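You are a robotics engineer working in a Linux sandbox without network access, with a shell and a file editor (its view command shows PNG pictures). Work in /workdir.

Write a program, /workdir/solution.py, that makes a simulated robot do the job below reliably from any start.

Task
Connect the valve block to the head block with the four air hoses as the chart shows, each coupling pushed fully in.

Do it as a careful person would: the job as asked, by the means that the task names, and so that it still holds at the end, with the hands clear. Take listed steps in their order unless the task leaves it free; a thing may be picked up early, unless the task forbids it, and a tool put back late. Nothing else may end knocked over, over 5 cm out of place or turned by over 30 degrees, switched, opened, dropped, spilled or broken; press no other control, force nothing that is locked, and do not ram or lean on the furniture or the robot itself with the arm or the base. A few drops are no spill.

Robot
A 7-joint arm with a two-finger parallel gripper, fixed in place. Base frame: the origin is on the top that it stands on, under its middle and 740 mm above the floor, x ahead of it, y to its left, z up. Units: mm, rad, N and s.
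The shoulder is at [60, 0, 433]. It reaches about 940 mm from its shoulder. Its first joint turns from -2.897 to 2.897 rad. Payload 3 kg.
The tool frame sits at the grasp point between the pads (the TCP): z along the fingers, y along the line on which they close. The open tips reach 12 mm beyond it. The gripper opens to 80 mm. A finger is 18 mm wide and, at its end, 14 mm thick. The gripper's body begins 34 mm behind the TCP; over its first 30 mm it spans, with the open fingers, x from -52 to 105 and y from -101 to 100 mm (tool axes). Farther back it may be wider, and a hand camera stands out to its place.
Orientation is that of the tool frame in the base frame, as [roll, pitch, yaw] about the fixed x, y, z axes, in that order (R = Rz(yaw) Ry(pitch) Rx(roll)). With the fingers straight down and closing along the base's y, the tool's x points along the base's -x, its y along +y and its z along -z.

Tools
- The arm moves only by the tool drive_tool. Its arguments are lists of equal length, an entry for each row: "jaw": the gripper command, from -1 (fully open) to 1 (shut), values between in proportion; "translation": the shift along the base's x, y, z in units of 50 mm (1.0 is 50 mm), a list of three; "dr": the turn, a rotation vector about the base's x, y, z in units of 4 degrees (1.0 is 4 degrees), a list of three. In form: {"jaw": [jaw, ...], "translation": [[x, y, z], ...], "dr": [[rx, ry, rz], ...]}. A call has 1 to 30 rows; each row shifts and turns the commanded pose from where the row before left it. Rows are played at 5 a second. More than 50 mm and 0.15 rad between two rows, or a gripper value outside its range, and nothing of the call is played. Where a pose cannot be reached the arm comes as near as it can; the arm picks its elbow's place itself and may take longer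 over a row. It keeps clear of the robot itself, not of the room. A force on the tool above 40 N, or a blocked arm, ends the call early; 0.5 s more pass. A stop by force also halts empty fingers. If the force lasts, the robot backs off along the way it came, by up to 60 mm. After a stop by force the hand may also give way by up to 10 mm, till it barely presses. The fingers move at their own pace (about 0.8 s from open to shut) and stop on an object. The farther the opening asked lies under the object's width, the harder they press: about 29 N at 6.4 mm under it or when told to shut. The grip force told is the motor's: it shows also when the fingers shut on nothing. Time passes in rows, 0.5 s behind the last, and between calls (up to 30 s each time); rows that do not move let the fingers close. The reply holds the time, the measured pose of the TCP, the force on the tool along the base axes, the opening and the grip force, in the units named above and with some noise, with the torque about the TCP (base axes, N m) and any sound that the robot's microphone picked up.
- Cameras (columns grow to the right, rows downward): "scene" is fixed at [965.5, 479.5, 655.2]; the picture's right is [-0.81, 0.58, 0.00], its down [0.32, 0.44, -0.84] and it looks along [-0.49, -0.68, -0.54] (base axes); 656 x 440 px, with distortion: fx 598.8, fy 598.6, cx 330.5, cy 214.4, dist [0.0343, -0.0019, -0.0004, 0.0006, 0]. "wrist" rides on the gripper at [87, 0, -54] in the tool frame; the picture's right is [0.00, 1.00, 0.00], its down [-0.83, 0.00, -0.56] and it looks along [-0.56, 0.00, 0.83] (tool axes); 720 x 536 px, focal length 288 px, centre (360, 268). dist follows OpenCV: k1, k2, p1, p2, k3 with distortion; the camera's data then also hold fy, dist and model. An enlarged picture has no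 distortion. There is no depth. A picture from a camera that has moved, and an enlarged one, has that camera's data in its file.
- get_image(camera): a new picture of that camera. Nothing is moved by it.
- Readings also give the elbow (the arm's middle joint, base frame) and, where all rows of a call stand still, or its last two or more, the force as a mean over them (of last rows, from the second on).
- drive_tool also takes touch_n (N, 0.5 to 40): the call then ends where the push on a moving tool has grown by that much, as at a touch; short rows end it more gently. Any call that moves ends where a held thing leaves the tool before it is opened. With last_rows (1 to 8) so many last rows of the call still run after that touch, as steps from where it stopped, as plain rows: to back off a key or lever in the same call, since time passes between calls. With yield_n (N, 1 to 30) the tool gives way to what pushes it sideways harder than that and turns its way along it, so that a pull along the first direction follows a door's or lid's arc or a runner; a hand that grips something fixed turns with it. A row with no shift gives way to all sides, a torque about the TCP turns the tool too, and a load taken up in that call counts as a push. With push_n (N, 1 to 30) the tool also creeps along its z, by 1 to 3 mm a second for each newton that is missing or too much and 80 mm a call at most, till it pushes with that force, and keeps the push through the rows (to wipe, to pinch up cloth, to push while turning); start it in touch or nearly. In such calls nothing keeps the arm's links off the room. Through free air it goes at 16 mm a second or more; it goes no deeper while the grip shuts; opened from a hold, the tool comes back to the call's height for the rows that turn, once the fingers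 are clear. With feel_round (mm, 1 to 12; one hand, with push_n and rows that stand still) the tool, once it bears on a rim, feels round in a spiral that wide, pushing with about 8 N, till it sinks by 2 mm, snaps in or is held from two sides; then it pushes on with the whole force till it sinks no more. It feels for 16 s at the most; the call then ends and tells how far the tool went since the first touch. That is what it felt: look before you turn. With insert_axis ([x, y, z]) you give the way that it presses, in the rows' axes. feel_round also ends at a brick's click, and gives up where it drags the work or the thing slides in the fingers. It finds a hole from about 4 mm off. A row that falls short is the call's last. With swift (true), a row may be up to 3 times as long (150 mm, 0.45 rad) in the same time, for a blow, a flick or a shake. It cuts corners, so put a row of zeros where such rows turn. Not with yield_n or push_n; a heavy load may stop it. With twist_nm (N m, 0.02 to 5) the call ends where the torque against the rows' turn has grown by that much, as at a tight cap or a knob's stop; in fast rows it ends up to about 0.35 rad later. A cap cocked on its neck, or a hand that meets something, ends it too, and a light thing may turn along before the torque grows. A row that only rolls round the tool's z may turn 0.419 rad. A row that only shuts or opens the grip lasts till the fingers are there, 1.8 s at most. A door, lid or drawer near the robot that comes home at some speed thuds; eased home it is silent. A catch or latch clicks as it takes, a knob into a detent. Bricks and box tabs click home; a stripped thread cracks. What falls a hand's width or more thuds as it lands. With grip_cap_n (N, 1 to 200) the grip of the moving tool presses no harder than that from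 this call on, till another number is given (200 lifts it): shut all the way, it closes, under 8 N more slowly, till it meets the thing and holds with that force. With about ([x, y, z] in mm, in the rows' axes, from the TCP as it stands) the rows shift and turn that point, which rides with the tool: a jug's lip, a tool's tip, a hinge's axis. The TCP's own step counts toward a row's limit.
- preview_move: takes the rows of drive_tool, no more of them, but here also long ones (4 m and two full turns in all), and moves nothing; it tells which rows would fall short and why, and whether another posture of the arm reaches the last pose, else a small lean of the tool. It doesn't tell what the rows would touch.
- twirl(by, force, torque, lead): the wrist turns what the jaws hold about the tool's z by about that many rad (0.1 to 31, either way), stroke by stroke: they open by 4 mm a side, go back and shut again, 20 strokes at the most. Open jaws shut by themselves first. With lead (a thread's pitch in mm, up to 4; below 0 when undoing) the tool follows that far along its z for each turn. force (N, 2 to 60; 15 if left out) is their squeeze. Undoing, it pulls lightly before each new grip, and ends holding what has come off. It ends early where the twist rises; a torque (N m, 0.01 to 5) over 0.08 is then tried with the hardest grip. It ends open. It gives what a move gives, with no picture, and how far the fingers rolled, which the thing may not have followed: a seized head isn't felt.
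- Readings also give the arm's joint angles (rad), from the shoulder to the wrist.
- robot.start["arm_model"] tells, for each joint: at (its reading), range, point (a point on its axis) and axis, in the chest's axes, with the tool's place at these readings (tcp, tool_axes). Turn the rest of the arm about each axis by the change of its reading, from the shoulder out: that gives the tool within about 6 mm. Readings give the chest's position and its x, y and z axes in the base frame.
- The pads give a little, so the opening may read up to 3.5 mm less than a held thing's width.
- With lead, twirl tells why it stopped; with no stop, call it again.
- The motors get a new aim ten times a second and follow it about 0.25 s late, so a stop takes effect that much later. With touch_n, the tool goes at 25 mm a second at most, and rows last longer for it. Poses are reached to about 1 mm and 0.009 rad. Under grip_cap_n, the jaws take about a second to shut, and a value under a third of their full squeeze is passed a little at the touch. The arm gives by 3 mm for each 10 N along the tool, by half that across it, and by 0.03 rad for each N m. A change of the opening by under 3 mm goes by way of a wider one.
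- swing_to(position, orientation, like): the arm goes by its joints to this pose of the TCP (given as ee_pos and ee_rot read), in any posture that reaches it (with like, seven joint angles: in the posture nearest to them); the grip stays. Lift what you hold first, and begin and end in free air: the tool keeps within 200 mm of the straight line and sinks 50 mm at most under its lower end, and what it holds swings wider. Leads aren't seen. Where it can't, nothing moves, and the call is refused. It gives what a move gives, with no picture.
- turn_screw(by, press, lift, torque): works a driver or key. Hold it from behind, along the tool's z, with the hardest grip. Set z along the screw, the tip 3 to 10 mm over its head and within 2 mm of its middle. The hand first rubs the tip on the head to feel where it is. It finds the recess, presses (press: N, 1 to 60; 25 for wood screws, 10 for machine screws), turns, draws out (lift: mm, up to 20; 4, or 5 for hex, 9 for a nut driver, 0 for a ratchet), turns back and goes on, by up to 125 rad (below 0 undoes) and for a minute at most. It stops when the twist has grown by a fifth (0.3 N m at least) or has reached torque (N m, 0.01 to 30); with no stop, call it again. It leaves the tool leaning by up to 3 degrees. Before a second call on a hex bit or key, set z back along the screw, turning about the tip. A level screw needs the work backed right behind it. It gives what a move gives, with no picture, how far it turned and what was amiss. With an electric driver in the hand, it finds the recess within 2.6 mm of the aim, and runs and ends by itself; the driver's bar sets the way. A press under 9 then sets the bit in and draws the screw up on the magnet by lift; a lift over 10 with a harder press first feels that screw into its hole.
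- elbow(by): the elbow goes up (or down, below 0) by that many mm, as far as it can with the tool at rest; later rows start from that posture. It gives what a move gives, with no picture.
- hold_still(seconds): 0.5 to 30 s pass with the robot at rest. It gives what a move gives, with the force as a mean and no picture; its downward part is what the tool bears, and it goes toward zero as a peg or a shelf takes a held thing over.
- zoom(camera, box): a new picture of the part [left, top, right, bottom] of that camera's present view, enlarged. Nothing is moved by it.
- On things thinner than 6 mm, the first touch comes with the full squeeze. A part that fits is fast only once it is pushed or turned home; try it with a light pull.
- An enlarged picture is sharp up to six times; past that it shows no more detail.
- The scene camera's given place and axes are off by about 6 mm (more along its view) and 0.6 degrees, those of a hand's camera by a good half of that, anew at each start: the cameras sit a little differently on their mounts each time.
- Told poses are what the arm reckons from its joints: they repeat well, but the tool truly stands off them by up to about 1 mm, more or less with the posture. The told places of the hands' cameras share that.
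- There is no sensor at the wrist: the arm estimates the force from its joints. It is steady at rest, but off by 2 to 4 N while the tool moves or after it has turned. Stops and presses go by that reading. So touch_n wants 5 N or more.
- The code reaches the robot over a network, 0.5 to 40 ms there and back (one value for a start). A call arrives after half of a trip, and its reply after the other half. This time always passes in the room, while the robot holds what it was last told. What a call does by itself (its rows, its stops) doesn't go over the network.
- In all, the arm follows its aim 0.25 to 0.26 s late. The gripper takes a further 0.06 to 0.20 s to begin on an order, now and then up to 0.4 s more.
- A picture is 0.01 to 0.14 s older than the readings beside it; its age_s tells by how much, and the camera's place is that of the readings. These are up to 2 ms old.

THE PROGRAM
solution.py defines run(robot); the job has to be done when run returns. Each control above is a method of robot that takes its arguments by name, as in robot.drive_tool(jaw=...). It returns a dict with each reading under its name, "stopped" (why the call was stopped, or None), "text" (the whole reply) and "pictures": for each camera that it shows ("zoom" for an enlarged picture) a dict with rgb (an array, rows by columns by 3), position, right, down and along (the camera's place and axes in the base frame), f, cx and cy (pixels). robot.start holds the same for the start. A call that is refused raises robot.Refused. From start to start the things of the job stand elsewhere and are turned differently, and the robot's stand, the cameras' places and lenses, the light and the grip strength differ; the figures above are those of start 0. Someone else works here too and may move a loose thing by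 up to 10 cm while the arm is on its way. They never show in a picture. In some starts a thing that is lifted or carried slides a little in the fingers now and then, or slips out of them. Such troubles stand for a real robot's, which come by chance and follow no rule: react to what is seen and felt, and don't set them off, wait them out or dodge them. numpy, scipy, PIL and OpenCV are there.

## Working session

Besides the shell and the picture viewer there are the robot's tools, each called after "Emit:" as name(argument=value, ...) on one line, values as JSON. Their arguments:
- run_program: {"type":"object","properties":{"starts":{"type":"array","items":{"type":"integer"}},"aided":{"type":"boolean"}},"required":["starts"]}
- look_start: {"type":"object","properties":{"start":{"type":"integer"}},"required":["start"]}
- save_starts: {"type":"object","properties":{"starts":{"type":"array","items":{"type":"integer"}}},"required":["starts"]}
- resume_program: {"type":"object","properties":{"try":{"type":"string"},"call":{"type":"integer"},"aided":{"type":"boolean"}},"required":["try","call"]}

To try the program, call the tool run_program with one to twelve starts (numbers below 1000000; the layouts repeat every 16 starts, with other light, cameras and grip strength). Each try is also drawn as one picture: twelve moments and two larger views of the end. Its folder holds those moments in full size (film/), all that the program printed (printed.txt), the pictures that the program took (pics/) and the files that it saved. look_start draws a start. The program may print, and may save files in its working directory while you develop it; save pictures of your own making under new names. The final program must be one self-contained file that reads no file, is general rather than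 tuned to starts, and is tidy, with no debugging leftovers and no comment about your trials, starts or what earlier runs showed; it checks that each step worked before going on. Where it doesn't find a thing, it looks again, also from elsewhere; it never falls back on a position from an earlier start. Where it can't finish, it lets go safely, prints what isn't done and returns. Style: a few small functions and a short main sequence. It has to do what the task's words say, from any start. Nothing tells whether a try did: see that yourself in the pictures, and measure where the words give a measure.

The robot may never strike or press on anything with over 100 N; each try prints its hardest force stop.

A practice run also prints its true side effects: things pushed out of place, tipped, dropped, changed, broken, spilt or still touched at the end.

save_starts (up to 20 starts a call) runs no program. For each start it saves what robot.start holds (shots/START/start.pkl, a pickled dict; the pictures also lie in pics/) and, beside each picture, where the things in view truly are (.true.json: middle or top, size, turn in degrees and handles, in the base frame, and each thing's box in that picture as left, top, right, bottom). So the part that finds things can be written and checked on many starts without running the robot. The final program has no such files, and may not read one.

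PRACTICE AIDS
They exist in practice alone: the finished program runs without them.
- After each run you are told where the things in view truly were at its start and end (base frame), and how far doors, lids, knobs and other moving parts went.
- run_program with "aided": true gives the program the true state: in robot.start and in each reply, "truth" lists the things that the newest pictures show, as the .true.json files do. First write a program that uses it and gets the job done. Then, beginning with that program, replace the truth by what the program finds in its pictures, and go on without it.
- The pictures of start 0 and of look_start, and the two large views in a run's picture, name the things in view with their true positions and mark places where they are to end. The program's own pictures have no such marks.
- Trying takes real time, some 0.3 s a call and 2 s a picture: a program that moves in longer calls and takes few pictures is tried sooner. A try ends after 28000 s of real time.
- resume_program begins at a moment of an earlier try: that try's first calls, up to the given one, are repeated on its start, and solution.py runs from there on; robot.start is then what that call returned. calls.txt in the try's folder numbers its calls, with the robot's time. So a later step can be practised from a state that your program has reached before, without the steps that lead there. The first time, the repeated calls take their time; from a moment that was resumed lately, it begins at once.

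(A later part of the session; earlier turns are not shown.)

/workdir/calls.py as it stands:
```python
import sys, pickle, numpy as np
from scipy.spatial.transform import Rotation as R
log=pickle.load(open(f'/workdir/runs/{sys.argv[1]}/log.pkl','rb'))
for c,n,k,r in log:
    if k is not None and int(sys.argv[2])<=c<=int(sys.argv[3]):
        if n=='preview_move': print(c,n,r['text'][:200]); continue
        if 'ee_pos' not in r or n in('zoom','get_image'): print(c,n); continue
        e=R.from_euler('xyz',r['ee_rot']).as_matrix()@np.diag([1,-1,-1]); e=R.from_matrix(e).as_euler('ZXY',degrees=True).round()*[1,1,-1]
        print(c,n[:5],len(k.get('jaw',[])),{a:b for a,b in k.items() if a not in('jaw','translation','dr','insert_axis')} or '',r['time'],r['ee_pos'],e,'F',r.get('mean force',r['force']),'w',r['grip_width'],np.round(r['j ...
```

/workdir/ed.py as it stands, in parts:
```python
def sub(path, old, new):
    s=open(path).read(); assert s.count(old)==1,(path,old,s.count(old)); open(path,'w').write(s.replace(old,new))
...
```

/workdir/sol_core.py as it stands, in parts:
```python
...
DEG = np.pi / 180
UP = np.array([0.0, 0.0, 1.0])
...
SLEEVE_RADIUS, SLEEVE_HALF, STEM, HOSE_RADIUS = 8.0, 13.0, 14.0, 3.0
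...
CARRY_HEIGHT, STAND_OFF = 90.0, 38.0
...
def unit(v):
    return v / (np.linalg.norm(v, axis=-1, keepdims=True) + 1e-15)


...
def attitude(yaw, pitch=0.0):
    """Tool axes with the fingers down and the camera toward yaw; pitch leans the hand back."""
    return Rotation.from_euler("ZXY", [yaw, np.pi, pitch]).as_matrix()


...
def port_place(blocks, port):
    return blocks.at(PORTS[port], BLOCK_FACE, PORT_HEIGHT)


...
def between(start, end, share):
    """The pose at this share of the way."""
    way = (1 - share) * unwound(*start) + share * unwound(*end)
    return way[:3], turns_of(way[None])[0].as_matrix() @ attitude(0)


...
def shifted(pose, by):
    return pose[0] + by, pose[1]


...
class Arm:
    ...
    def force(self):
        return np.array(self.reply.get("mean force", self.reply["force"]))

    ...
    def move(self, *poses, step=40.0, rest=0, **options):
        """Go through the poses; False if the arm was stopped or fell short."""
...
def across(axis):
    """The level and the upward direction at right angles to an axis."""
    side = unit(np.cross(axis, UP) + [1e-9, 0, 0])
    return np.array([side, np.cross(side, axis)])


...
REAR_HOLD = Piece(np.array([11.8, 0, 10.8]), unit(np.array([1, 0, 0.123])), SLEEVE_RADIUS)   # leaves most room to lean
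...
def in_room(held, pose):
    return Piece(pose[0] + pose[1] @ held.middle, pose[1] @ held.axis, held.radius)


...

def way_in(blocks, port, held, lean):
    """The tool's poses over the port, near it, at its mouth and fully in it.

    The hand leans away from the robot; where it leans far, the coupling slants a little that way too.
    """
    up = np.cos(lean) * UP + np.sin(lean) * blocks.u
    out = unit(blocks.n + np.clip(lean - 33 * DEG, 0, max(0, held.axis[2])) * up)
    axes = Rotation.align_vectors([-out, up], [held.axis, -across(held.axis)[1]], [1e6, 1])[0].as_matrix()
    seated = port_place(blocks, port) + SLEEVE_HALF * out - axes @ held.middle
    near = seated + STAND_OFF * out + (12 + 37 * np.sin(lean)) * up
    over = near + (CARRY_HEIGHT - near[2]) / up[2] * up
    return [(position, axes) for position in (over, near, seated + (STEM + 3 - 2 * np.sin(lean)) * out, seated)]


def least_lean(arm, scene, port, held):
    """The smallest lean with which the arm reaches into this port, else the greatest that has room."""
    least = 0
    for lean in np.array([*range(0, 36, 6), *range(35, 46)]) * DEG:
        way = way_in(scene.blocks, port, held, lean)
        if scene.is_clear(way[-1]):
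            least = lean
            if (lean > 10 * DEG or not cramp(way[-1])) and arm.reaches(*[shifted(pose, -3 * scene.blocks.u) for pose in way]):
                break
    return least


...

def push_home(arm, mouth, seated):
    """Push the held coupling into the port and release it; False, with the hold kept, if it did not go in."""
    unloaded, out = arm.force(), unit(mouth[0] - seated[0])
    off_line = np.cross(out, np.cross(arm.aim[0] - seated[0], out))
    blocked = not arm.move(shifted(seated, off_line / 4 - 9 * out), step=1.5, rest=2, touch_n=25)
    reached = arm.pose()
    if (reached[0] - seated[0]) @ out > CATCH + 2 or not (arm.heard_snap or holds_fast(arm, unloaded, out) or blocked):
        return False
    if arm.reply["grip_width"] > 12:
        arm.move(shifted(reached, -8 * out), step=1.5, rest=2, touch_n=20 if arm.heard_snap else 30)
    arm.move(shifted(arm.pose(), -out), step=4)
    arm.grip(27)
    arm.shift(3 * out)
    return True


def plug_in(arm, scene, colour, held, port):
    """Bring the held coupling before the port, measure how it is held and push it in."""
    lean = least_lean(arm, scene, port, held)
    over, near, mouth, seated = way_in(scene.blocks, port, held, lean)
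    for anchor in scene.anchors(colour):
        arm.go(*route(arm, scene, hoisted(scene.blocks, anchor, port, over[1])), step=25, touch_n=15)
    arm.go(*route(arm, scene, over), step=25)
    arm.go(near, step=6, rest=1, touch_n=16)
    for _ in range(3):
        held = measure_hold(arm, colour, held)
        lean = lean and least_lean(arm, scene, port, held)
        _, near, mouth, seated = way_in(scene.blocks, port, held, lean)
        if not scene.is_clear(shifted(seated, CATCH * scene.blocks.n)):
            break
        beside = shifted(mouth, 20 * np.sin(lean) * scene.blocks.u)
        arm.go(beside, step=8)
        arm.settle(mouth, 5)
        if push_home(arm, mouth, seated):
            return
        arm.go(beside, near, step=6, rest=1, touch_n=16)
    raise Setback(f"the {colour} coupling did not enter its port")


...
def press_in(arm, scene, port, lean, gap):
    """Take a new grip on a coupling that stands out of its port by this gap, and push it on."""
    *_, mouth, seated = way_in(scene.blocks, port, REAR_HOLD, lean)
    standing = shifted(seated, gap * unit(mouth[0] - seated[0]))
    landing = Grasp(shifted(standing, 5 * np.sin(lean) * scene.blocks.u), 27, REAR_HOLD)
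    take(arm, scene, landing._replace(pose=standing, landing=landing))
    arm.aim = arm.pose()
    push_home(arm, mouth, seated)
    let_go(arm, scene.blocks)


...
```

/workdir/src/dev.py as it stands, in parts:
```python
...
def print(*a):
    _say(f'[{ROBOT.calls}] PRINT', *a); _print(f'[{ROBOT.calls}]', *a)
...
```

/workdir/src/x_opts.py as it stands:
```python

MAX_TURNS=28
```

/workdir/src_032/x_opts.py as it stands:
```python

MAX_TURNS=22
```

```bash
cd /workdir && cat > t_r13.py <<'EOF'
import numpy as np, kin
from sol_core import *
def pose(x, y, z, lean, pitch=0, skew=0):
    return np.array([x, y, z], float), Rotation.from_rotvec([0, lean * DEG, 0]).as_matrix() @ attitude(-90 * DEG, pitch * DEG) @ Rotation.from_rotvec([0,0,skew*DEG]).as_matrix()
for a in [(200,-22,34,41,0),(203,-22,42,41,0),(196,-40,34,41,0),(199,-40,42,41,0),(195,-22,34,45,0),(190,-40,34,45,0),(199,-22,34,41,-7),(193,-40,34,41,-7),(202,-22,34,41,7),(198,-40,34,41,7)]:
    p,R=pose(*a)
    for w3 in (0.5,0.01):
        q,e=kin.ik(p,R,w3=w3); pts=kin.fk(q)[2]
        print(a,q.round(2),round(e,2),np.linalg.norm(pts[5]-pts[1]).round(1))
EOF
python3 t_r13.py; ls runs | tail -8; grep -c . runs/037_*141*/dev.txt; python3 calls.py $(ls runs | grep ^037 | grep 141) 60 130 j | cut -c1-250
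```

```text
(200, -22, 34, 41, 0) [-0.16  0.64  0.    2.82 -0.26  0.4  -1.45] 0.0 282.1
(200, -22, 34, 41, 0) [-0.21  0.64  0.02  2.82 -0.34  0.41 -1.39] 0.0 283.3
(203, -22, 42, 41, 0) [-0.14  0.6   0.    2.83 -0.23  0.43 -1.47] 0.0 278.7
(203, -22, 42, 41, 0) [-0.2   0.6   0.03  2.83 -0.31  0.44 -1.42] 0.0 279.8
(196, -40, 34, 41, 0) [-0.27  0.64 -0.    2.82 -0.45  0.42 -1.37] 0.0 284.3
(196, -40, 34, 41, 0) [-0.17  0.64 -0.05  2.83 -0.3   0.4  -1.47] 0.0 281.2
(199, -40, 42, 41, 0) [-0.26  0.6  -0.    2.83 -0.4   0.44 -1.4 ] 0.0 280.2
(199, -40, 42, 41, 0) [-0.18  0.6  -0.04  2.84 -0.3   0.42 -1.47] 0.0 278.1
(195, -22, 34, 45, 0) [-0.13  0.65  0.    2.79 -0.21  0.48 -1.48] 0.0 292.2
(195, -22, 34, 45, 0) [-0.15  0.66  0.01  2.79 -0.23  0.49 -1.47] 0.0 292.4
(190, -40, 34, 45, 0) [-0.24  0.66 -0.    2.79 -0.37  0.49 -1.42] 0.0 292.6
(190, -40, 34, 45, 0) [-0.13  0.66 -0.06  2.8  -0.22  0.47 -1.53] 0.0 290.0
(199, -22, 34, 41, -7) [-0.16  0.64 -0.    2.82  0.05  0.4  -1.73] 0.0 281.8
(199, -22, 34, 41, -7) [-0.11  0.64 -0.02  2.82  0.11  0.41 -1.78] 0.0 282.1
(193, -40, 34, 41, -7) [-0.29  0.64  0.    2.83 -0.18  0.4  -1.62] 0.0 281.0
(193, -40, 34, 41, -7) [-0.36  0.64  0.03  2.82 -0.29  0.41 -1.55] 0.0 282.4
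(202, -22, 34, 41, 7) [-0.12  0.64  0.    2.81 -0.49  0.44 -1.22] 0.0 287.7
(202, -22, 34, 41, 7) [-0.21  0.64  0.05  2.8  -0.6   0.47 -1.14] 0.0 290.8
(198, -40, 34, 41, 7) [-0.23  0.64 -0.    2.8  -0.64  0.46 -1.16] 0.0 289.5
(198, -40, 34, 41, 7) [-0.19  0.64 -0.02  2.8  -0.6   0.45 -1.19] 0.0 288.3
036_start95
037_start109
037_start125
037_start141
037_start93
037_start96
037_start99
038_start141
136
60 drive 2  60.9 [265.0, -8.1, 72.8] [159.   0.   7.] F [0.4, -0.4, -0.2] w 33.5 [-0.64  0.67  0.72  2.95  1.08 -0.44 -0.66]
61 drive 2  61.8 [266.4, -8.1, 72.8] [160.  -0.   7.] F [-0.4, 0.1, 0.7] w 33.5 [-0.64  0.66  0.72  2.94  1.08 -0.42 -0.68]
62 drive 10 {'touch_n': 12} 64.5 [259.6, -7.0, 17.3] [159.  -0.   7.] F [0.9, 0.6, 0.2] w 33.5 [-0.53  0.9   0.48  2.89  0.69 -0.57 -0.41]
63 drive 1  65.6 [259.4, -6.9, 17.2] [159.   0.   7.] F [0.95, 0.19, 0.29] w 14.8 [-0.51  0.89  0.48  2.89  0.7  -0.56 -0.41]
64 drive 4  66.9 [265.8, -9.0, 71.6] [159.   0.   7.] F [1.3, -0.8, -2.3] w 14.8 [-0.48  0.58  0.56  3.    0.83 -0.35 -0.4 ]
65 preview_move would fall short: row 1, 2, 3, 4, 5, 6, 7 (row 1: the arm would meet the robot's body; short by 12.0 mm and 0.332 rad; no clear posture reaches the last pose from here)
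66 preview_move would fall short: row 1, 2, 3, 4, 5, 6, 7 (row 1: the arm would meet the robot's body; short by 9.0 mm and 0.297 rad; no clear posture reaches the last pose from here)
67 preview_move would fall short: row 1, 2, 3, 4, 5, 6, 7 (row 1: the arm would meet the robot's body; short by 5.0 mm and 0.175 rad; no clear posture reaches the last pose from here; it does with the tool turned by 
68 preview_move would fall short: row 4, 5, 6, 7 (row 4: the arm would meet the robot's body; short by 10.0 mm and 0.401 rad; no clear posture reaches the last pose from here; it does with the tool turned by [-0.035,
69 preview_move would fall short: row 5, 6, 7 (row 5: the arm would meet the robot's body; short by 18.0 mm and 0.0 rad; no clear posture reaches the last pose from here; it does with the tool turned by [-0.017, 0.26
70 preview_move would fall short: row 5, 6, 7 (row 5: the arm would meet the robot's body; short by 12.0 mm and 0.0 rad; no clear posture reaches the last pose from here; it does with the tool turned by [-0.017, 0.26
71 preview_move would fall short: row 5, 6, 7 (row 5: the arm would meet the robot's body; short by 5.0 mm and 0.0 rad; no clear posture reaches the last pose from here; it does with the tool turned by [-0.157, 0.192
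72 preview_move would fall short: row 6, 7 (row 6: the arm would meet the robot's body; short by 43.0 mm and 0.0 rad; no clear posture reaches the last pose from here; it does with the tool turned by [-0.157, 0.192, 
73 preview_move would fall short: row 6, 7 (row 6: the arm would meet the robot's body; short by 35.0 mm and 0.0 rad; no clear posture reaches the last pose from here; it does with the tool turned by [-0.14, 0.192, 0
74 preview_move would fall short: row 6, 7 (row 6: the arm would meet the robot's body; short by 31.0 mm and 0.0 rad; no clear posture reaches the last pose from here; it does with the tool turned by [-0.14, 0.192, 0
75 preview_move would fall short: row 6, 7 (row 6: the arm would meet the robot's body; short by 25.0 mm and 0.0 rad; no clear posture reaches the last pose from here; it does with the tool turned by [-0.14, 0.192, 0
76 preview_move every row is in reach
77 drive 18  71.1 [243.0, -2.4, 89.1] [-91. -41.   0.] F [-0.8, 0.6, -0.7] w 14.8 [ 0.11  0.4  -0.09  2.82  0.08  0.64 -1.62]
78 drive 7 {'touch_n': 16} 73.1 [222.2, -2.5, 65.8] [-90. -41.   0.] F [0.2, 0.4, 0.9] w 14.8 [ 0.09  0.49 -0.06  2.84  0.09  0.52 -1.64]
79 zoom
80 preview_move would fall short: row 1, 2, 3, 4 (row 1: the arm would meet the robot's body; short by 28.0 mm and 0.436 rad; no clear posture reaches the last pose from here)
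81 preview_move would fall short: row 1, 2, 3, 4 (row 1: the arm would meet the robot's body; short by 23.0 mm and 0.332 rad; no clear posture reaches the last pose from here)
82 preview_move would fall short: row 1, 2, 3, 4 (row 1: the arm would meet the robot's body; short by 18.0 mm and 0.227 rad; no clear posture reaches the last pose from here; it does with the tool turned by [-0.035,
83 preview_move would fall short: row 1, 2, 3, 4 (row 1: the arm would meet the robot's body; short by 9.0 mm and 0.087 rad; no clear posture reaches the last pose from here; it does with the tool turned by [-0.035, 
84 preview_move would fall short: row 2, 3, 4 (row 2: the arm would meet the robot's body; short by 18.0 mm and 0.0 rad; no clear posture reaches the last pose from here; it does with the tool turned by [-0.017, 0.26
85 preview_move would fall short: row 2, 3, 4 (row 2: the arm would meet the robot's body; short by 12.0 mm and 0.0 rad; no clear posture reaches the last pose from here; it does with the tool turned by [-0.017, 0.26
86 preview_move would fall short: row 2, 3, 4 (row 2: the arm would meet the robot's body; short by 7.0 mm and 0.0 rad; no clear posture reaches the last pose from here; it does with the tool turned by [-0.017, 0.262
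87 preview_move would fall short: row 3, 4 (row 3: the arm would meet the robot's body; short by 43.0 mm and 0.0 rad; no clear posture reaches the last pose from here; it does with the tool turned by [-0.157, 0.192, 
88 preview_move would fall short: row 3 (row 3: the arm would meet the robot's body; short by 37.0 mm and 0.0 rad; no clear posture reaches the last pose from here; it does with the tool turned by [-0.14, 0.192, 0.10
89 preview_move would fall short: row 3 (row 3: the arm would meet the robot's body; short by 31.0 mm and 0.0 rad; no clear posture reaches the last pose from here; it does with the tool turned by [-0.14, 0.192, 0.12
90 preview_move would fall short: row 3 (row 3: the arm would meet the robot's body; short by 24.0 mm and 0.0 rad; no clear posture reaches the last pose from here; it does with the tool turned by [-0.14, 0.192, 0.12
91 drive 5  76.1 [210.2, -22.6, 36.3] [-90. -41.   0.] F [0.5, 0.8, 0.2] w 14.8 [ 0.08  0.63 -0.1   2.81  0.1   0.42 -1.7 ]
92 drive 4  77.2 [201.4, -22.9, 35.9] [-90. -41.   0.] F [1.1, 0.5, 0.4] w 14.8 [ 0.07  0.63 -0.09  2.83  0.1   0.4  -1.7 ]
93 drive 2  78.0 [201.4, -22.9, 35.9] [-90. -41.   0.] F [1.1, 0.5, 0.2] w 14.8 [ 0.07  0.63 -0.09  2.83  0.1   0.4  -1.7 ]
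94 drive 2  78.7 [201.4, -22.9, 35.9] [-90. -41.   0.] F [1.0, 0.4, 0.3] w 14.8 [ 0.07  0.63 -0.09  2.83  0.1   0.4  -1.7 ]
95 drive 19 {'touch_n': 25} 80.6 [200.7, -25.2, 36.1] [-90. -41.  -1.] F [-2.5, 0.2, -0.5] w 14.8 [ 0.06  0.63 -0.09  2.83  0.09  0.39 -1.71]
96 drive 10 {'touch_n': 16} 83.2 [223.1, -0.1, 66.4] [-90. -41.   1.] F [0.1, -0.5, -0.5] w 14.8 [ 0.11  0.49 -0.07  2.84  0.1   0.53 -1.63]
97 zoom
98 preview_move would fall short: row 1, 2, 3, 4 (row 1: the arm would meet the robot's body; short by 28.0 mm and 0.419 rad; no clear posture reaches the last pose from here)
99 preview_move would fall short: row 1, 2, 3, 4 (row 1: the arm would meet the robot's body; short by 22.0 mm and 0.332 rad; no clear posture reaches the last pose from here)
100 preview_move would fall short: row 1, 2, 3, 4 (row 1: the arm would meet the robot's body; short by 16.0 mm and 0.209 rad; no clear posture reaches the last pose from here; it does with the tool turned by [-0.035,
101 preview_move would fall short: row 1, 2, 3, 4 (row 1: the arm would meet the robot's body; short by 8.0 mm and 0.087 rad; no clear posture reaches the last pose from here; it does with the tool turned by [-0.349, 
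102 preview_move would fall short: row 2, 3, 4 (row 2: the arm would meet the robot's body; short by 17.0 mm and 0.0 rad; no clear posture reaches the last pose from here; it does with the tool turned by [-0.017, 0.26
103 preview_move would fall short: row 2, 3, 4 (row 2: the arm would meet the robot's body; short by 11.0 mm and 0.0 rad; no clear posture reaches the last pose from here; it does with the tool turned by [-0.017, 0.26
104 preview_move would fall short: row 2, 3, 4 (row 2: the arm would meet the robot's body; short by 5.0 mm and 0.0 rad; no clear posture reaches the last pose from here; it does with the tool turned by [-0.017, 0.262
105 preview_move would fall short: row 3, 4 (row 3: the arm would meet the robot's body; short by 42.0 mm and 0.0 rad; no clear posture reaches the last pose from here; it does with the tool turned by [-0.157, 0.192, 
106 preview_move would fall short: row 3 (row 3: the arm would meet the robot's body; short by 37.0 mm and 0.0 rad; no clear posture reaches the last pose from here; it does with the tool turned by [-0.157, 0.192, 0.1
107 preview_move would fall short: row 3 (row 3: the arm would meet the robot's body; short by 29.0 mm and 0.0 rad; no clear posture reaches the last pose from here; it does with the tool turned by [-0.14, 0.192, 0.10
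108 preview_move would fall short: row 3 (row 3: the arm would meet the robot's body; short by 24.0 mm and 0.0 rad; no clear posture reaches the last pose from here; it does with the tool turned by [-0.14, 0.192, 0.12
109 drive 5  86.4 [209.9, -22.7, 36.6] [-90. -41.   1.] F [2.0, 0.9, 0.0] w 14.8 [ 0.09  0.63 -0.1   2.81  0.07  0.42 -1.66]
110 drive 4  87.5 [201.6, -23.0, 36.4] [-90. -41.   1.] F [2.0, 0.7, 0.2] w 14.8 [ 0.09  0.63 -0.1   2.83  0.07  0.4  -1.66]
111 drive 2  88.2 [201.6, -23.0, 36.4] [-90. -41.   1.] F [2.2, 0.6, 0.2] w 14.8 [ 0.09  0.63 -0.1   2.83  0.07  0.4  -1.66]
112 drive 2  89.0 [201.5, -23.0, 36.4] [-90. -41.   1.] F [2.1, 0.6, 0.3] w 14.8 [ 0.09  0.63 -0.1   2.83  0.07  0.4  -1.66]
113 drive 20 {'touch_n': 25} 90.9 [200.6, -25.3, 36.4] [-90. -41.   1.] F [0.2, 2.6, -0.5] w 14.8 [ 0.07  0.63 -0.1   2.83  0.06  0.4  -1.68]
114 drive 10 {'touch_n': 16} 93.5 [222.7, -1.4, 66.4] [-90. -41.   1.] F [-1.2, -1.1, -0.3] w 14.8 [ 0.11  0.49 -0.07  2.84  0.08  0.53 -1.62]
115 zoom
116 preview_move would fall short: row 1, 2, 3, 4 (row 1: the arm would meet the robot's body; short by 28.0 mm and 0.419 rad; no clear posture reaches the last pose from here)
117 preview_move would fall short: row 1, 2, 3, 4 (row 1: the arm would meet the robot's body; short by 22.0 mm and 0.332 rad; no clear posture reaches the last pose from here)
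118 preview_move would fall short: row 1, 2, 3, 4 (row 1: the arm would meet the robot's body; short by 16.0 mm and 0.209 rad; no clear posture reaches the last pose from here; it does with the tool turned by [-0.035,
119 preview_move would fall short: row 1, 2, 3, 4 (row 1: the arm would meet the robot's body; short by 8.0 mm and 0.087 rad; no clear posture reaches the last pose from here; it does with the tool turned by [-0.349, 
120 preview_move would fall short: row 2, 3, 4 (row 2: the arm would meet the robot's body; short by 17.0 mm and 0.0 rad; no clear posture reaches the last pose from here; it does with the tool turned by [-0.017, 0.26
121 preview_move would fall short: row 2, 3, 4 (row 2: the arm would meet the robot's body; short by 11.0 mm and 0.0 rad; no clear posture reaches the last pose from here; it does with the tool turned by [-0.017, 0.26
122 preview_move would fall short: row 2, 3 (row 2: the arm would meet the robot's body; short by 5.0 mm and 0.0 rad; no clear posture reaches the last pose from here; it does with the tool turned by [-0.017, 0.262, -
123 preview_move would fall short: row 3, 4 (row 3: the arm would meet the robot's body; short by 42.0 mm and 0.0 rad; no clear posture reaches the last pose from here; it does with the tool turned by [-0.157, 0.192, 
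124 preview_move would fall short: row 3 (row 3: the arm would meet the robot's body; short by 35.0 mm and 0.0 rad; no clear posture reaches the last pose from here; it does with the tool turned by [-0.157, 0.192, 0.1
125 preview_move would fall short: row 3 (row 3: the arm would meet the robot's body; short by 29.0 mm and 0.0 rad; no clear posture reaches the last pose from here; it does with the tool turned by [-0.14, 0.192, 0.10
126 preview_move would fall short: row 3 (row 3: the arm would meet the robot's body; short by 23.0 mm and 0.0 rad; no clear posture reaches the last pose from here; it does with the tool turned by [-0.14, 0.192, 0.12
127 drive 5  96.5 [210.2, -24.1, 36.9] [-90. -41.   1.] F [0.3, -0.5, -0.2] w 14.8 [ 0.08  0.62 -0.1   2.81  0.05  0.43 -1.66]
128 drive 4  97.7 [201.4, -23.9, 36.7] [-90. -41.   1.] F [-0.4, -1.5, 0.2] w 14.8 [ 0.07  0.63 -0.1   2.83  0.05  0.4  -1.66]
129 drive 2  98.4 [201.4, -23.9, 36.7] [-90. -41.   1.] F [-0.3, -1.7, 0.4] w 14.8 [ 0.07  0.63 -0.1   2.83  0.05  0.4  -1.66]
130 drive 2  99.1 [201.4, -23.9, 36.7] [-90. -41.   1.] F [-0.4, -1.6, 0.4] w 14.8 [ 0.07  0.63 -0.1   2.83  0.05  0.4  -1.66]
```

```bash
cd /workdir && cp -r src src_038 && cat ed.py && python3 - <<'EOF'
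from ed import *
between(E,'def way_in(','def least_lean(','''def way_in(blocks, port, held, lean):
    """The tool's poses over the port, near it, at its mouth and fully in it.

    The hand leans away from the robot; where it leans far, the coupling slants that way too, most at the mouth.
    """
    def standing_out(gap, steeper=0):
        up = np.cos(lean + 0.4 * steeper) * UP + np.sin(lean + 0.4 * steeper) * blocks.u
        out = unit(blocks.n + (np.clip(lean - 33 * DEG, 0, max(0, held.axis[2])) + steeper) * up)
        axes = Rotation.align_vectors([-out, up], [held.axis, -across(held.axis)[1]], [1e6, 1])[0].as_matrix()
        return port_place(blocks, port) + (SLEEVE_HALF + gap) * out - axes @ held.middle, axes

    rising = np.cos(lean) * UP + np.sin(lean) * blocks.u
    near = shifted(standing_out(STAND_OFF), (12 + 37 * np.sin(lean)) * rising)
    over = shifted(near, (CARRY_HEIGHT - near[0][2]) / rising[2] * rising)
    return over, near, standing_out(STEM + 3 - 2 * np.sin(lean), max(0, lean - 36 * DEG)), standing_out(0)


''')
sub(F,'''def push_home(arm, mouth, seated):''','''def push_home(arm, seated, held):''')
sub(F,'''arm.force(), unit(mouth[0] - seated[0])''','''arm.force(), -in_room(held, seated).axis''')
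sub(F,'''    blocked = not arm.move(shifted(seated, off_line / 4 - 9 * out), step=1.5, rest=2, touch_n=25)''',
'''    way = shifted(seated, off_line / 3), shifted(seated, off_line / 4 - 9 * out)
    blocked = not arm.move(*way, step=1.5, rest=2, touch_n=25)''')
sub(F,'''        if push_home(arm, mouth, seated):''','''        if push_home(arm, seated, held):''')
sub(F,'''    *_, mouth, seated = way_in(scene.blocks, port, REAR_HOLD, lean)
    standing = shifted(seated, gap * unit(mouth[0] - seated[0]))''','''    seated = way_in(scene.blocks, port, REAR_HOLD, lean)[-1]
    standing = shifted(seated, -gap * in_room(REAR_HOLD, seated).axis)''')
sub(F,'''    push_home(arm, mouth, seated)
    let_go''','''    push_home(arm, seated, REAR_HOLD)
    let_go''')
EOF
./build.sh src/x_opts.py && grep -n "def least_lean" -B6 sol_core.py | head -20; cat fin.py track.py
```

```text
def sub(path, old, new):
    s=open(path).read(); assert s.count(old)==1,(path,old,s.count(old)); open(path,'w').write(s.replace(old,new))
def between(path,a,b,new):
    s=open(path).read(); i=s.index(a); j=s.index(b,i) if b else len(s); open(path,'w').write(s[:i]+new+s[j:])
A,B,C,D,E,F,DEV=['/workdir/src/'+n for n in('a_base.py','b_arm.py','c_survey.py','d_hoses.py','e_plan.py','f_act.py','dev.py')]
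767-    rising = np.cos(lean) * UP + np.sin(lean) * blocks.u
768-    near = shifted(standing_out(STAND_OFF), (12 + 37 * np.sin(lean)) * rising)
769-    over = shifted(near, (CARRY_HEIGHT - near[0][2]) / rising[2] * rising)
770-    return over, near, standing_out(STEM + 3 - 2 * np.sin(lean), max(0, lean - 36 * DEG)), standing_out(0)
771-
772-
773:def least_lean(arm, scene, port, held):
import sys
from sol_core import *
from replay import Log
for run in sys.argv[1:]:
    L=Log(run); b=L.frames()[0]; T={}
    for k in L.calls[-4:]:
        for t in L.rec(k).get('truth',[]):
            if 'coupling' in t['name']:
                l=b.local(np.array(t['centre'])); T[int(round(l[0]/48))]=f"{t['name'][0]}{l[1]:.1f}"
    print(run,' '.join(T[k] for k in sorted(T,reverse=True)))
import sys
from sol_core import *
from replay import Log
port=int(sys.argv[1])
for run in sys.argv[2:]:
    L=Log(run); b=L.frames()[0]; last=None; o=[]
    for c in L.calls:
        for t in L.rec(c).get('truth',[]):
            if 'coupling' in t['name'] and distance(seat(b,port),t['centre'])<12:
                v=b.local(np.array(t['centre']))[1].round(1)
                if v!=last: o.append(f'{c}:{v}'); last=v
    print(run,*o)
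```

Emit:
run_program(starts=[109,141,157,173,189,125], aided=true)

```text
start 109: the program ran to its end; ended at 798 s after 574 calls; force stops 2, the hardest at 40 N; side effects: none; picture: runs/039_start109/film.png
truly, at the start (base frame, mm): red hose middle [490.0, -168.0, 4.0]; red coupling middle [758.0, -160.0, 8.0], turned 94.0 degrees; red coupling middle [223.0, -146.0, 8.0], turned 80.0 degrees; blue hose middle [355.0, -258.0, 4.0]; blue coupling middle [589.0, -265.0, 8.0], turned 88.0 degrees; blue coupling middle [121.0, -249.0, 8.0], turned 88.0 degrees; yellow hose middle [495.0, -18.0, 4.0]; yellow coupling middle [743.0, -30.0, 8.0], turned 87.0 degrees; yellow coupling middle [246.0, -6.0, 8.0], turned 87.0 degrees; green hose middle [304.0, -197.0, 4.0]; green coupling middle [517.0, -218.0, 8.0], turned 84.0 degrees; green coupling middle [91.0, -173.0, 8.0], turned 85.0 degrees; hose chart middle [423.0, -418.0, 133.0], turned -179.0 degrees
truly, at the end (base frame, mm): red hose middle [404.0, 62.0, 13.0]; red coupling middle [572.0, -53.0, 26.0], turned 1.0 degrees; red coupling middle [236.0, -53.0, 26.0], turned 180.0 degrees; blue hose middle [426.0, 65.0, 18.0]; blue coupling middle [524.0, -53.0, 26.0], turned 0.0 degrees; blue coupling middle [332.0, -53.0, 26.0], turned -180.0 degrees; yellow hose middle [334.0, 59.0, 12.0]; yellow coupling middle [476.0, -53.0, 26.0], turned 1.0 degrees; yellow coupling middle [188.0, -53.0, 26.0], turned 179.0 degrees; green hose middle [358.0, 58.0, 18.0]; green coupling middle [428.0, -53.0, 26.0], turned 0.0 degrees; green coupling middle [284.0, -53.0, 26.0], turned -180.0 degrees; hose chart middle [423.0, -418.0, 133.0], turned -179.0 degrees
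[97] Trying again: stopped in row 5: the force on the tool passed its limit at 40 N (the readings are from after the stop); the commanded pose is now the measured one
[158] Trying again: stopped in row 5: the force on the tool passed its limit at 40 N (the readings are from after the stop); the commanded pose is now the measured one
[574] All four hoses are connected.

start 141: the program ran to its end; ended at 653 s after 451 calls; force stops 1, the hardest at 40 N; side effects: none; picture: runs/039_start141/film.png
truly, at the start (base frame, mm): red hose middle [490.0, -168.0, 4.0]; red coupling middle [758.0, -160.0, 8.0], turned 94.0 degrees; red coupling middle [223.0, -146.0, 8.0], turned 80.0 degrees; blue hose middle [355.0, -258.0, 4.0]; blue coupling middle [589.0, -265.0, 8.0], turned 88.0 degrees; blue coupling middle [121.0, -249.0, 8.0], turned 88.0 degrees; yellow hose middle [495.0, -18.0, 4.0]; yellow coupling middle [743.0, -30.0, 8.0], turned 87.0 degrees; yellow coupling middle [246.0, -6.0, 8.0], turned 87.0 degrees; green hose middle [304.0, -197.0, 4.0]; green coupling middle [517.0, -218.0, 8.0], turned 84.0 degrees; green coupling middle [91.0, -173.0, 8.0], turned 85.0 degrees
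truly, at the end (base frame, mm): red hose middle [404.0, 62.0, 13.0]; red coupling middle [572.0, -53.0, 26.0], turned 1.0 degrees; red coupling middle [236.0, -53.0, 26.0], turned 180.0 degrees; blue hose middle [426.0, 65.0, 18.0]; blue coupling middle [524.0, -53.0, 26.0], turned 0.0 degrees; blue coupling middle [332.0, -53.0, 26.0], turned -180.0 degrees; yellow hose middle [334.0, 59.0, 13.0]; yellow coupling middle [476.0, -53.0, 26.0], turned 0.0 degrees; yellow coupling middle [188.0, -53.0, 26.0], turned 179.0 degrees; green hose middle [358.0, 58.0, 19.0]; green coupling middle [428.0, -53.0, 26.0], turned 0.0 degrees; green coupling middle [284.0, -53.0, 26.0], turned -180.0 degrees; hose chart middle [423.0, -418.0, 133.0], turned -179.0 degrees
[451] All four hoses are connected.

start 157: the program ran to its end; ended at 737 s after 535 calls; force stops 2, the hardest at 40 N; side effects: none; picture: runs/039_start157/film.png
truly, at the start (base frame, mm): red hose middle [490.0, -168.0, 4.0]; red coupling middle [758.0, -160.0, 8.0], turned 94.0 degrees; red coupling middle [223.0, -146.0, 8.0], turned 80.0 degrees; blue hose middle [355.0, -258.0, 4.0]; blue coupling middle [589.0, -265.0, 8.0], turned 88.0 degrees; blue coupling middle [121.0, -249.0, 8.0], turned 88.0 degrees; yellow hose middle [495.0, -18.0, 4.0]; yellow coupling middle [743.0, -30.0, 8.0], turned 87.0 degrees; yellow coupling middle [246.0, -6.0, 8.0], turned 87.0 degrees; green hose middle [304.0, -197.0, 4.0]; green coupling middle [517.0, -218.0, 8.0], turned 84.0 degrees; green coupling middle [91.0, -173.0, 8.0], turned 85.0 degrees
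truly, at the end (base frame, mm): red hose middle [404.0, 62.0, 13.0]; red coupling middle [572.0, -53.0, 26.0], turned 1.0 degrees; red coupling middle [236.0, -53.0, 26.0], turned 180.0 degrees; blue hose middle [425.0, 65.0, 19.0]; blue coupling middle [524.0, -53.0, 26.0], turned 0.0 degrees; blue coupling middle [332.0, -53.0, 26.0], turned -180.0 degrees; yellow hose middle [333.0, 59.0, 13.0]; yellow coupling middle [476.0, -53.0, 26.0], turned 1.0 degrees; yellow coupling middle [188.0, -52.0, 26.0], turned 179.0 degrees; green hose middle [358.0, 58.0, 19.0]; green coupling middle [428.0, -53.0, 26.0], turned 0.0 degrees; green coupling middle [284.0, -53.0, 26.0], turned -180.0 degrees; hose chart middle [423.0, -418.0, 133.0], turned -179.0 degrees
[98] Trying again: stopped in row 4: the force on the tool passed its limit at 40 N (the readings are from after the stop); the commanded pose is now the measured one
[535] All four hoses are connected.

start 173: the program ran to its end; ended at 652 s after 457 calls; force stops 1, the hardest at 40 N; side effects: none; picture: runs/039_start173/film.png
truly, at the start (base frame, mm): red hose middle [490.0, -168.0, 4.0]; red coupling middle [758.0, -160.0, 8.0], turned 94.0 degrees; red coupling middle [223.0, -146.0, 8.0], turned 80.0 degrees; blue hose middle [355.0, -258.0, 4.0]; blue coupling middle [589.0, -265.0, 8.0], turned 88.0 degrees; blue coupling middle [121.0, -249.0, 8.0], turned 88.0 degrees; yellow hose middle [495.0, -18.0, 4.0]; yellow coupling middle [743.0, -30.0, 8.0], turned 87.0 degrees; yellow coupling middle [246.0, -6.0, 8.0], turned 87.0 degrees; green hose middle [304.0, -197.0, 4.0]; green coupling middle [517.0, -218.0, 8.0], turned 84.0 degrees; green coupling middle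 [91.0, -173.0, 8.0], turned 85.0 degrees; hose chart middle [423.0, -418.0, 133.0], turned -179.0 degrees; pack of hose clips middle [-15.0, -500.0, 20.0], turned 174.0 degrees
truly, at the end (base frame, mm): red hose middle [404.0, 62.0, 14.0]; red coupling middle [572.0, -53.0, 26.0], turned 1.0 degrees; red coupling middle [236.0, -53.0, 26.0], turned 179.0 degrees; blue hose middle [425.0, 65.0, 19.0]; blue coupling middle [524.0, -53.0, 26.0], turned 0.0 degrees; blue coupling middle [332.0, -53.0, 26.0], turned -180.0 degrees; yellow hose middle [334.0, 59.0, 13.0]; yellow coupling middle [476.0, -53.0, 26.0], turned 0.0 degrees; yellow coupling middle [188.0, -51.0, 26.0], turned 179.0 degrees; green hose middle [359.0, 58.0, 19.0]; green coupling middle [428.0, -53.0, 26.0], turned 0.0 degrees; green coupling middle [284.0, -53.0, 26.0], turned -180.0 degrees; hose chart middle [423.0, -418.0, 133.0], turned -179.0 degrees
[457] All four hoses are connected.

start 189: the program ran to its end; ended at 1182 s after 805 calls; force stops 13, the hardest at 56 N; side effects: none; picture: runs/039_start189/film.png
truly, at the start (base frame, mm): red hose middle [490.0, -168.0, 4.0]; red coupling middle [758.0, -160.0, 8.0], turned 94.0 degrees; red coupling middle [223.0, -146.0, 8.0], turned 80.0 degrees; blue hose middle [355.0, -258.0, 4.0]; blue coupling middle [589.0, -265.0, 8.0], turned 88.0 degrees; yellow hose middle [495.0, -18.0, 4.0]; yellow coupling middle [743.0, -30.0, 8.0], turned 87.0 degrees; yellow coupling middle [246.0, -6.0, 8.0], turned 87.0 degrees; green hose middle [304.0, -197.0, 4.0]; green coupling middle [517.0, -218.0, 8.0], turned 84.0 degrees; green coupling middle [91.0, -173.0, 8.0], turned 85.0 degrees; hose chart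 middle [423.0, -418.0, 133.0], turned -179.0 degrees
truly, at the end (base frame, mm): red hose middle [413.0, 60.0, 11.0]; red coupling middle [572.0, -53.0, 26.0], turned 0.0 degrees; red coupling middle [236.0, -53.0, 26.0], turned -180.0 degrees; blue hose middle [427.0, 65.0, 17.0]; blue coupling middle [524.0, -53.0, 26.0], turned 0.0 degrees; blue coupling middle [332.0, -53.0, 26.0], turned -180.0 degrees; yellow hose middle [617.0, -59.0, 18.0]; yellow coupling middle [833.0, -177.0, 8.0], turned 58.0 degrees; yellow coupling middle [421.0, 68.0, 8.0], turned 24.0 degrees; green hose middle [353.0, 58.0, 15.0]; green coupling middle [428.0, -53.0, 26.0], turned 2.0 degrees; green coupling middle [284.0, -53.0, 26.0], turned -179.0 degrees; hose chart middle [423.0, -418.0, 133.0], turned -179.0 degrees
[94] Trying again: stopped in row 1: the force on the tool passed its limit at 40 N (the readings are from after the stop); the commanded pose is now the measured one
[189] Trying again: stopped in row 14: the force on the tool passed its limit at 40 N (the readings are from after the stop); the commanded pose is now the measured one
[206] Trying again: stopped in row 14: the force on the tool passed its limit at 40 N (the readings are from after the stop); the commanded pose is now the measured one
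[223] Trying again: stopped in row 13: the force on the tool passed its limit at 40 N (the readings are from after the stop); the commanded pose is now the measured one
[240] Trying again: stopped in row 13: the force on the tool passed its limit at 40 N (the readings are from after the stop); the commanded pose is now the measured one
[298] Trying again: a pose is out of reach
[376] Trying again: stopped in row 2: the held thing left the tool; the commanded pose is now the measured one
[655] Trying again: stopped in row 10: the force on the tool passed its limit at 43 N (the readings are from after the stop); the commanded pose is now the measured one
[671] Trying again: stopped in row 10: the force on the tool passed its limit at 40 N (the readings are from after the stop); the commanded pose is now the measured one
[690] Trying again: the yellow coupling is not where it was
[707] Trying again: stopped in row 11: the force on the tool passed its limit at 54 N (the readings are from after the stop); the commanded pose is now the measured one
[724] Trying again: stopped in row 11: the force on the tool passed its limit at 56 N (the readings are from after the stop); the commanded pose is now the measured one
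[742] Trying again: stopped in row 11: the force on the tool passed its limit at 40 N (the readings are from after the stop); the commanded pose is now the measured one
[759] Trying again: stopped in row 11: the force on the tool passed its limit at 44 N (the readings are from after the stop); the commanded pose is now the measured one
[775] Trying again: stopped in row 10: the force on the tool passed its limit at 52 N (the readings are from after the stop); the commanded pose is now the measured one
[792] Trying again: stopped in row 11: the force on the tool passed its limit at 40 N (the readings are from after the stop); the commanded pose is now the measured one
[805] Not connected: yellow.

start 125: the program ran to its end; ended at 1306 s after 887 calls; force stops 5, the hardest at 40 N; side effects: none; picture: runs/039_start125/film.png
truly, at the start (base frame, mm): red hose middle [490.0, -168.0, 4.0]; red coupling middle [758.0, -160.0, 8.0], turned 94.0 degrees; red coupling middle [223.0, -146.0, 8.0], turned 80.0 degrees; blue hose middle [355.0, -258.0, 4.0]; blue coupling middle [589.0, -265.0, 8.0], turned 88.0 degrees; yellow hose middle [495.0, -18.0, 4.0]; yellow coupling middle [743.0, -30.0, 8.0], turned 87.0 degrees; yellow coupling middle [246.0, -6.0, 8.0], turned 87.0 degrees; green hose middle [304.0, -197.0, 4.0]; green coupling middle [517.0, -218.0, 8.0], turned 84.0 degrees
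truly, at the end (base frame, mm): red hose middle [404.0, 60.0, 11.0]; red coupling middle [572.0, -53.0, 26.0], turned 1.0 degrees; red coupling middle [236.0, -53.0, 26.0], turned 180.0 degrees; blue hose middle [420.0, 64.0, 14.0]; blue coupling middle [524.0, -53.0, 26.0], turned 0.0 degrees; blue coupling middle [332.0, -53.0, 26.0], turned -179.0 degrees; yellow hose middle [498.0, 44.0, 33.0]; yellow coupling middle [447.0, 189.0, -50.0], turned -148.0 degrees; yellow coupling middle [476.0, -53.0, 26.0], turned 0.0 degrees; green hose middle [376.0, 53.0, 19.0]; green coupling middle [429.0, -52.0, 26.0], turned -2.0 degrees; green coupling middle [284.0, -53.0, 26.0], turned 180.0 degrees; hose chart middle [423.0, -418.0, 133.0], turned -179.0 degrees
[97] Trying again: stopped in row 5: the force on the tool passed its limit at 40 N (the readings are from after the stop); the commanded pose is now the measured one
[202] Trying again: stopped in row 13: the force on the tool passed its limit at 40 N (the readings are from after the stop); the commanded pose is now the measured one
[219] Trying again: stopped in row 13: the force on the tool passed its limit at 40 N (the readings are from after the stop); the commanded pose is now the measured one
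[236] Trying again: stopped in row 14: the force on the tool passed its limit at 40 N (the readings are from after the stop); the commanded pose is now the measured one
[253] Trying again: stopped in row 14: the force on the tool passed its limit at 40 N (the readings are from after the stop); the commanded pose is now the measured one
[610] Trying again: a pose is out of reach
[725] Trying again: the yellow coupling is not where it was
[814] Trying again: the fingers did not get hold
[833] Trying again: the yellow coupling is not where it was
[853] Trying again: the yellow coupling is not where it was
[887] Not connected: yellow.
```

```bash
cd /workdir && python3 calls.py 039_start109 90 104 | grep -v preview | cut -c1-200; echo; python3 calls.py 039_start141 86 112 | grep -v preview | cut -c1-200; echo;  python3 calls.py 039_start189 86 100 | grep -v preview | cut -c1-200; sed -n 1,40p runs/039_start173/dev.txt | cut -c1-200
```

```text
91 drive 5  78.3 [215.4, -23.5, 41.2] [-90. -44.  -6.] F [-0.4, 0.1, 1.2] w 14.8 
92 drive 2 {'touch_n': 15} 81.6 [262.6, -24.1, 89.3] [-90. -44.  -6.] F [-0.9, 1.5, -1.5] w 14.4 
94 drive 30  88.2 [579.8, -90.0, 498.5] [166.  -0.   7.] F [-2.13, 6.75, -2.81] w 14.8 
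95 drive 3  89.3 [579.8, -90.0, 498.4] [166.  -0.   7.] F [-2.46, 6.47, -2.94] w 14.8 
96 drive 28  95.8 [266.2, -9.0, 76.9] [165.   0.   7.] F [-0.8, 5.5, -1.7] w 14.8 
97 drive 10 {'touch_n': 8} 98.6 [259.2, -6.7, 20.9] [165.   0.   7.] F [0.1, -0.3, -0.5] w 14.8 
98 drive 1 {'touch_n': 8} 99.3 [259.2, -6.7, 21.0] [165.   0.   7.] F [0.18, -0.4, -0.3] w 14.8 
99 drive 1  100.8 [259.2, -6.7, 21.0] [165.   0.   7.] F [-0.12, -0.21, -0.32] w 26.6 
100 drive 2 {'touch_n': 15} 104.0 [267.8, -6.9, 88.8] [165.  -0.   7.] F [-0.7, 1.4, -0.8] w 26.6 
101 drive 1  105.3 [267.8, -6.8, 88.7] [165.  -0.   7.] F [-0.6, 1.71, -0.73] w 80.2 
102 drive 5  107.1 [364.3, -9.9, 167.9] [165.   0.   7.] F [-0.2, 1.1, -0.9] w 80.2 
103 swing 0 {'position': [531.6166366517854, 28.989601304387378, 330.0], 'like': [0.06139132996718788, 0.3, 0.0, 2.1, 0.0, 1.0, -1.5029158046487896], 'orientation': [-3.141592653589793, -0.43633231299
104 drive 2  110.5 [531.7, 28.9, 330.4] [-90.   0.  25.] F [-0.5, -4.6, 1.4] w 80.2 

90 drive 5  75.6 [214.1, -22.3, 39.4] [-88. -43.  -6.] F [-1.0, 0.2, 0.0] w 14.8 
91 drive 4  76.9 [201.2, -22.3, 39.5] [-87. -43.  -7.] F [-0.3, -0.7, -0.6] w 14.8 
92 drive 2  77.8 [200.5, -23.0, 39.3] [-88. -43.  -7.] F [0.3, 1.1, -1.0] w 14.8 
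93 drive 19 {'touch_n': 25} 81.8 [195.0, -39.6, 35.7] [-87. -41.  -2.] F [-1.4, -2.9, -1.1] w 14.8 
94 drive 8 {'touch_n': 20} 83.3 [194.9, -39.7, 35.6] [-87. -41.  -2.] F [-0.9, 0.8, -0.7] w 14.8 
95 drive 1  84.0 [195.0, -39.7, 35.6] [-87. -41.  -2.] F [-0.9, 7.5, -0.3] w 14.8 
96 drive 1  85.3 [194.9, -39.7, 35.5] [-87. -41.  -2.] F [-1.22, 1.02, -0.35] w 26.6 
97 drive 1  86.0 [195.0, -38.2, 35.6] [-87. -41.  -2.] F [-0.7, 1.2, -0.2] w 26.6 
98 drive 1  86.8 [195.0, -38.3, 35.6] [-87. -41.  -2.] F [-0.45, 1.32, -0.15] w 26.6 
99 drive 2 {'touch_n': 15} 90.2 [241.8, -37.9, 89.9] [-87. -41.  -2.] F [-0.5, 2.0, 0.1] w 26.6 
100 drive 1  91.3 [241.8, -37.9, 89.8] [-87. -41.  -2.] F [-0.41, 1.98, -0.09] w 79.9 
101 drive 8  93.4 [365.2, 3.8, 135.1] [-90.   0.  30.] F [3.1, 0.2, 0.5] w 79.9 
102 get_image
103 drive 3  94.5 [364.8, 3.8, 174.2] [-90.   0.  30.] F [4.3, -0.3, 1.3] w 79.9 
104 swing 0 {'position': [531.2861248331126, 31.462589259772756, 330.0], 'like': [0.0666600855659879, 0.3, 0.0, 2.1, 0.0, 1.0, -1.5065575723099807], 'orientation': [3.141592653589793, -0.4363323129985
105 drive 2  98.4 [531.3, 31.2, 330.7] [-90.   0.  25.] F [3.2, -1.1, 1.2] w 79.9 
106 get_image
107 drive 6  100.1 [364.3, 13.6, 330.1] [-90.   0.  25.] F [3.7, -1.2, 0.9] w 79.9 
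108 get_image
109 drive 4  101.4 [400.9, -88.8, 330.5] [-90.   0.  25.] F [3.0, 0.7, -0.3] w 79.9 
110 get_image
111 drive 5  103.0 [491.1, -88.3, 330.9] [-90.   0.  48.] F [5.7, -0.8, 0.7] w 79.9 
112 get_image

87 drive 5  72.7 [213.1, -24.5, 39.3] [-90. -42.  -5.] F [-1.5, -3.0, -2.3] w 14.6 
88 drive 4  73.3 [213.5, -24.3, 39.2] [-90. -42.  -5.] F [2.1, -2.1, -0.8] w 14.6 
89 drive 2 {'touch_n': 15} 76.5 [259.1, -24.2, 89.5] [-90. -42.  -5.] F [-0.5, 0.3, -1.8] w 14.6 
91 drive 30  83.1 [579.5, -89.1, 497.4] [166.  -0.   7.] F [-1.92, 3.23, -0.69] w 14.6 
92 drive 3  84.2 [579.5, -89.1, 497.4] [166.  -0.   7.] F [-2.04, 3.1, -1.0] w 14.6 
93 drive 28  91.2 [266.3, -7.8, 76.7] [166.  -0.   7.] F [-0.2, 2.6, 2.8] w 14.6 
94 drive 10 {'touch_n': 8} 94.0 [259.2, -5.6, 20.2] [166.  -0.   7.] F [-0.9, -1.5, 0.4] w 14.6 
95 drive 1 {'touch_n': 8} 94.7 [259.0, -5.7, 20.4] [166.  -0.   7.] F [0.44, -0.11, -0.27] w 14.6 
96 drive 1  95.8 [259.0, -5.7, 20.3] [166.  -0.   7.] F [0.34, 0.12, -0.32] w 26.5 
97 drive 2 {'touch_n': 15} 99.1 [267.2, -6.2, 88.6] [166.  -0.   7.] F [0.2, 0.3, -2.7] w 26.5 
98 drive 1  100.4 [267.2, -6.1, 88.7] [166.  -0.   7.] F [0.11, 0.42, -2.45] w 79.9 
99 drive 5  101.9 [364.0, -9.1, 168.8] [166.  -0.   7.] F [-0.6, 0.7, -2.4] w 79.9 
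100 swing 0 {'position': [531.3227205285042, 30.381238527986042, 330.0], 'like': [0.06437046948053729, 0.3, 0.0, 2.1, 0.0, 1.0, -1.5041146705917692], 'orientation': [-3.141592653589793, -0.43633231299
[15] fit_ports: [380.2 -88.2] 0.04 [4.8 0.4 1.2] [-0.04  0.4  -0.09]
[24] least_lean: 4 6
[25] least_lean: 5 12
[27] least_lean: 6 18
[38] least_lean: 7 41
[49] look_over: r -158,-56,9 h171 p0, 379,-72,8 h3 p-0 | y 364,59,9 h357 p4, -133,82,12 h177 p4 | g 135,-128,8 h354 p0, -293,-84,9 h174 p4 | b -261,-159,9 h177 p0, 207,-176,9 h360 p4 chart [  40. -234
[50] grasp_for_port: yellow 7 [12.5 10. ] 3.0 open 27
[55] look_closely: -133,81,9 h177 p-0 err [-0.  -0.9  0.6] 0 tilt 90
[56] grasp_for_port: yellow 7 [11.1 10.8] 7.4 open 34
[72] least_lean: 7 41
[76] measure_hold: [13.7 11.8] 7.2 truth [14.   0.3 12.1] tilt 87
[87] least_lean: 7 41
   [92 drive_tool] stopped in row 15: touch
   [94 drive_tool] heard: snap; stopped in row 7: the force on the tool passed its limit at 40 N (the readings are from after the stop)
[102] gap_at: y7 1.75 FAILED
[114] look_over: r -157,-57,9 h171 p0, 379,-72,8 h3 p-0 | y 213,114,8 h345 p-0 | g 134,-129,8 h354 p0, -293,-84,9 h174 p4 | b -260,-160,8 h177 p0, 208,-177,8 h357 p0 chart [  40. -234.]
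[115] grasp_for_port: yellow 2 [5.  5.9] -0.0 open 27
[121] look_closely: 214,112,8 h344 p-0 err [ 0.  -1.4  0.4] -0 tilt 90
[122] grasp_for_port: yellow 2 [5.  5.7] 0.1 open 27
[133] measure_hold: [4.7 6.3] -0.4 truth [ 4.9 -1.2  5.8] tilt 91
   [137 drive_tool] heard: snap
[146] gap_at: y2 0.5
[157] look_over: r -158,-57,9 h171 p0, 380,-72,8 h3 p-0 | y  | g 135,-129,8 h354 p0, -293,-84,9 h174 p4 | b 208,-177,8 h357 p0, -262,-160,9 h177 p4 chart [  40. -234.]
[157] grasp_for_port: red 6 none
[158] clearing_move: [-109.  -65.   13.] lift 50 to [-50. -71.  13.]
[180] look_over: r -99,-69,10 h177 p4, 439,-71,9 h6 p0 | y  | g 135,-129,8 h354 p0, -290,-83,10 h174 p4 | b 207,-176,8 h357 p0, -261,-160,9 h177 p4 chart [  40. -234.]
[181] grasp_for_port: red 6 [12.4  7. ] 3.0 open 27
[186] look_closely: -98,-70,8 h178 p-0 err [-0.5 -0.2  0.3] 0 tilt 90
[187] grasp_for_port: red 6 [4.1 7.4] 7.4 open 27
[195] least_lean: 6 18
[198] measure_hold: [4.6 7.5] 7.5 truth [5.  0.2 7.5] tilt 91
[200] least_lean: 6 18
   [204 drive_tool] heard: snap; stopped in row 18: touch
   [205 drive_tool] stopped in row 6: touch
[213] gap_at: r6 0.25
[225] look_over: r 234,-106,12 h309 p-16 | y  | g 135,-129,8 h354 p0, -290,-84,10 h174 p4 | b -262,-161,9 h177 p4, 208,-177,8 h357 p0 chart [  40. -234.]
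[226] grasp_for_port: red 0 [4.  4.3] 16.0 open 27
[231] look_closely: 232,-104,13 h311 p-24 err [ 0.  -1.2  0.7] 14 tilt 67
[232] grasp_for_port: red 0 [3.4 4.8] 23.9 open 27
[243] measure_hold: [3.7 4.8] 23.6 truth [ 3.2 -0.8  3.6] tilt 91
```

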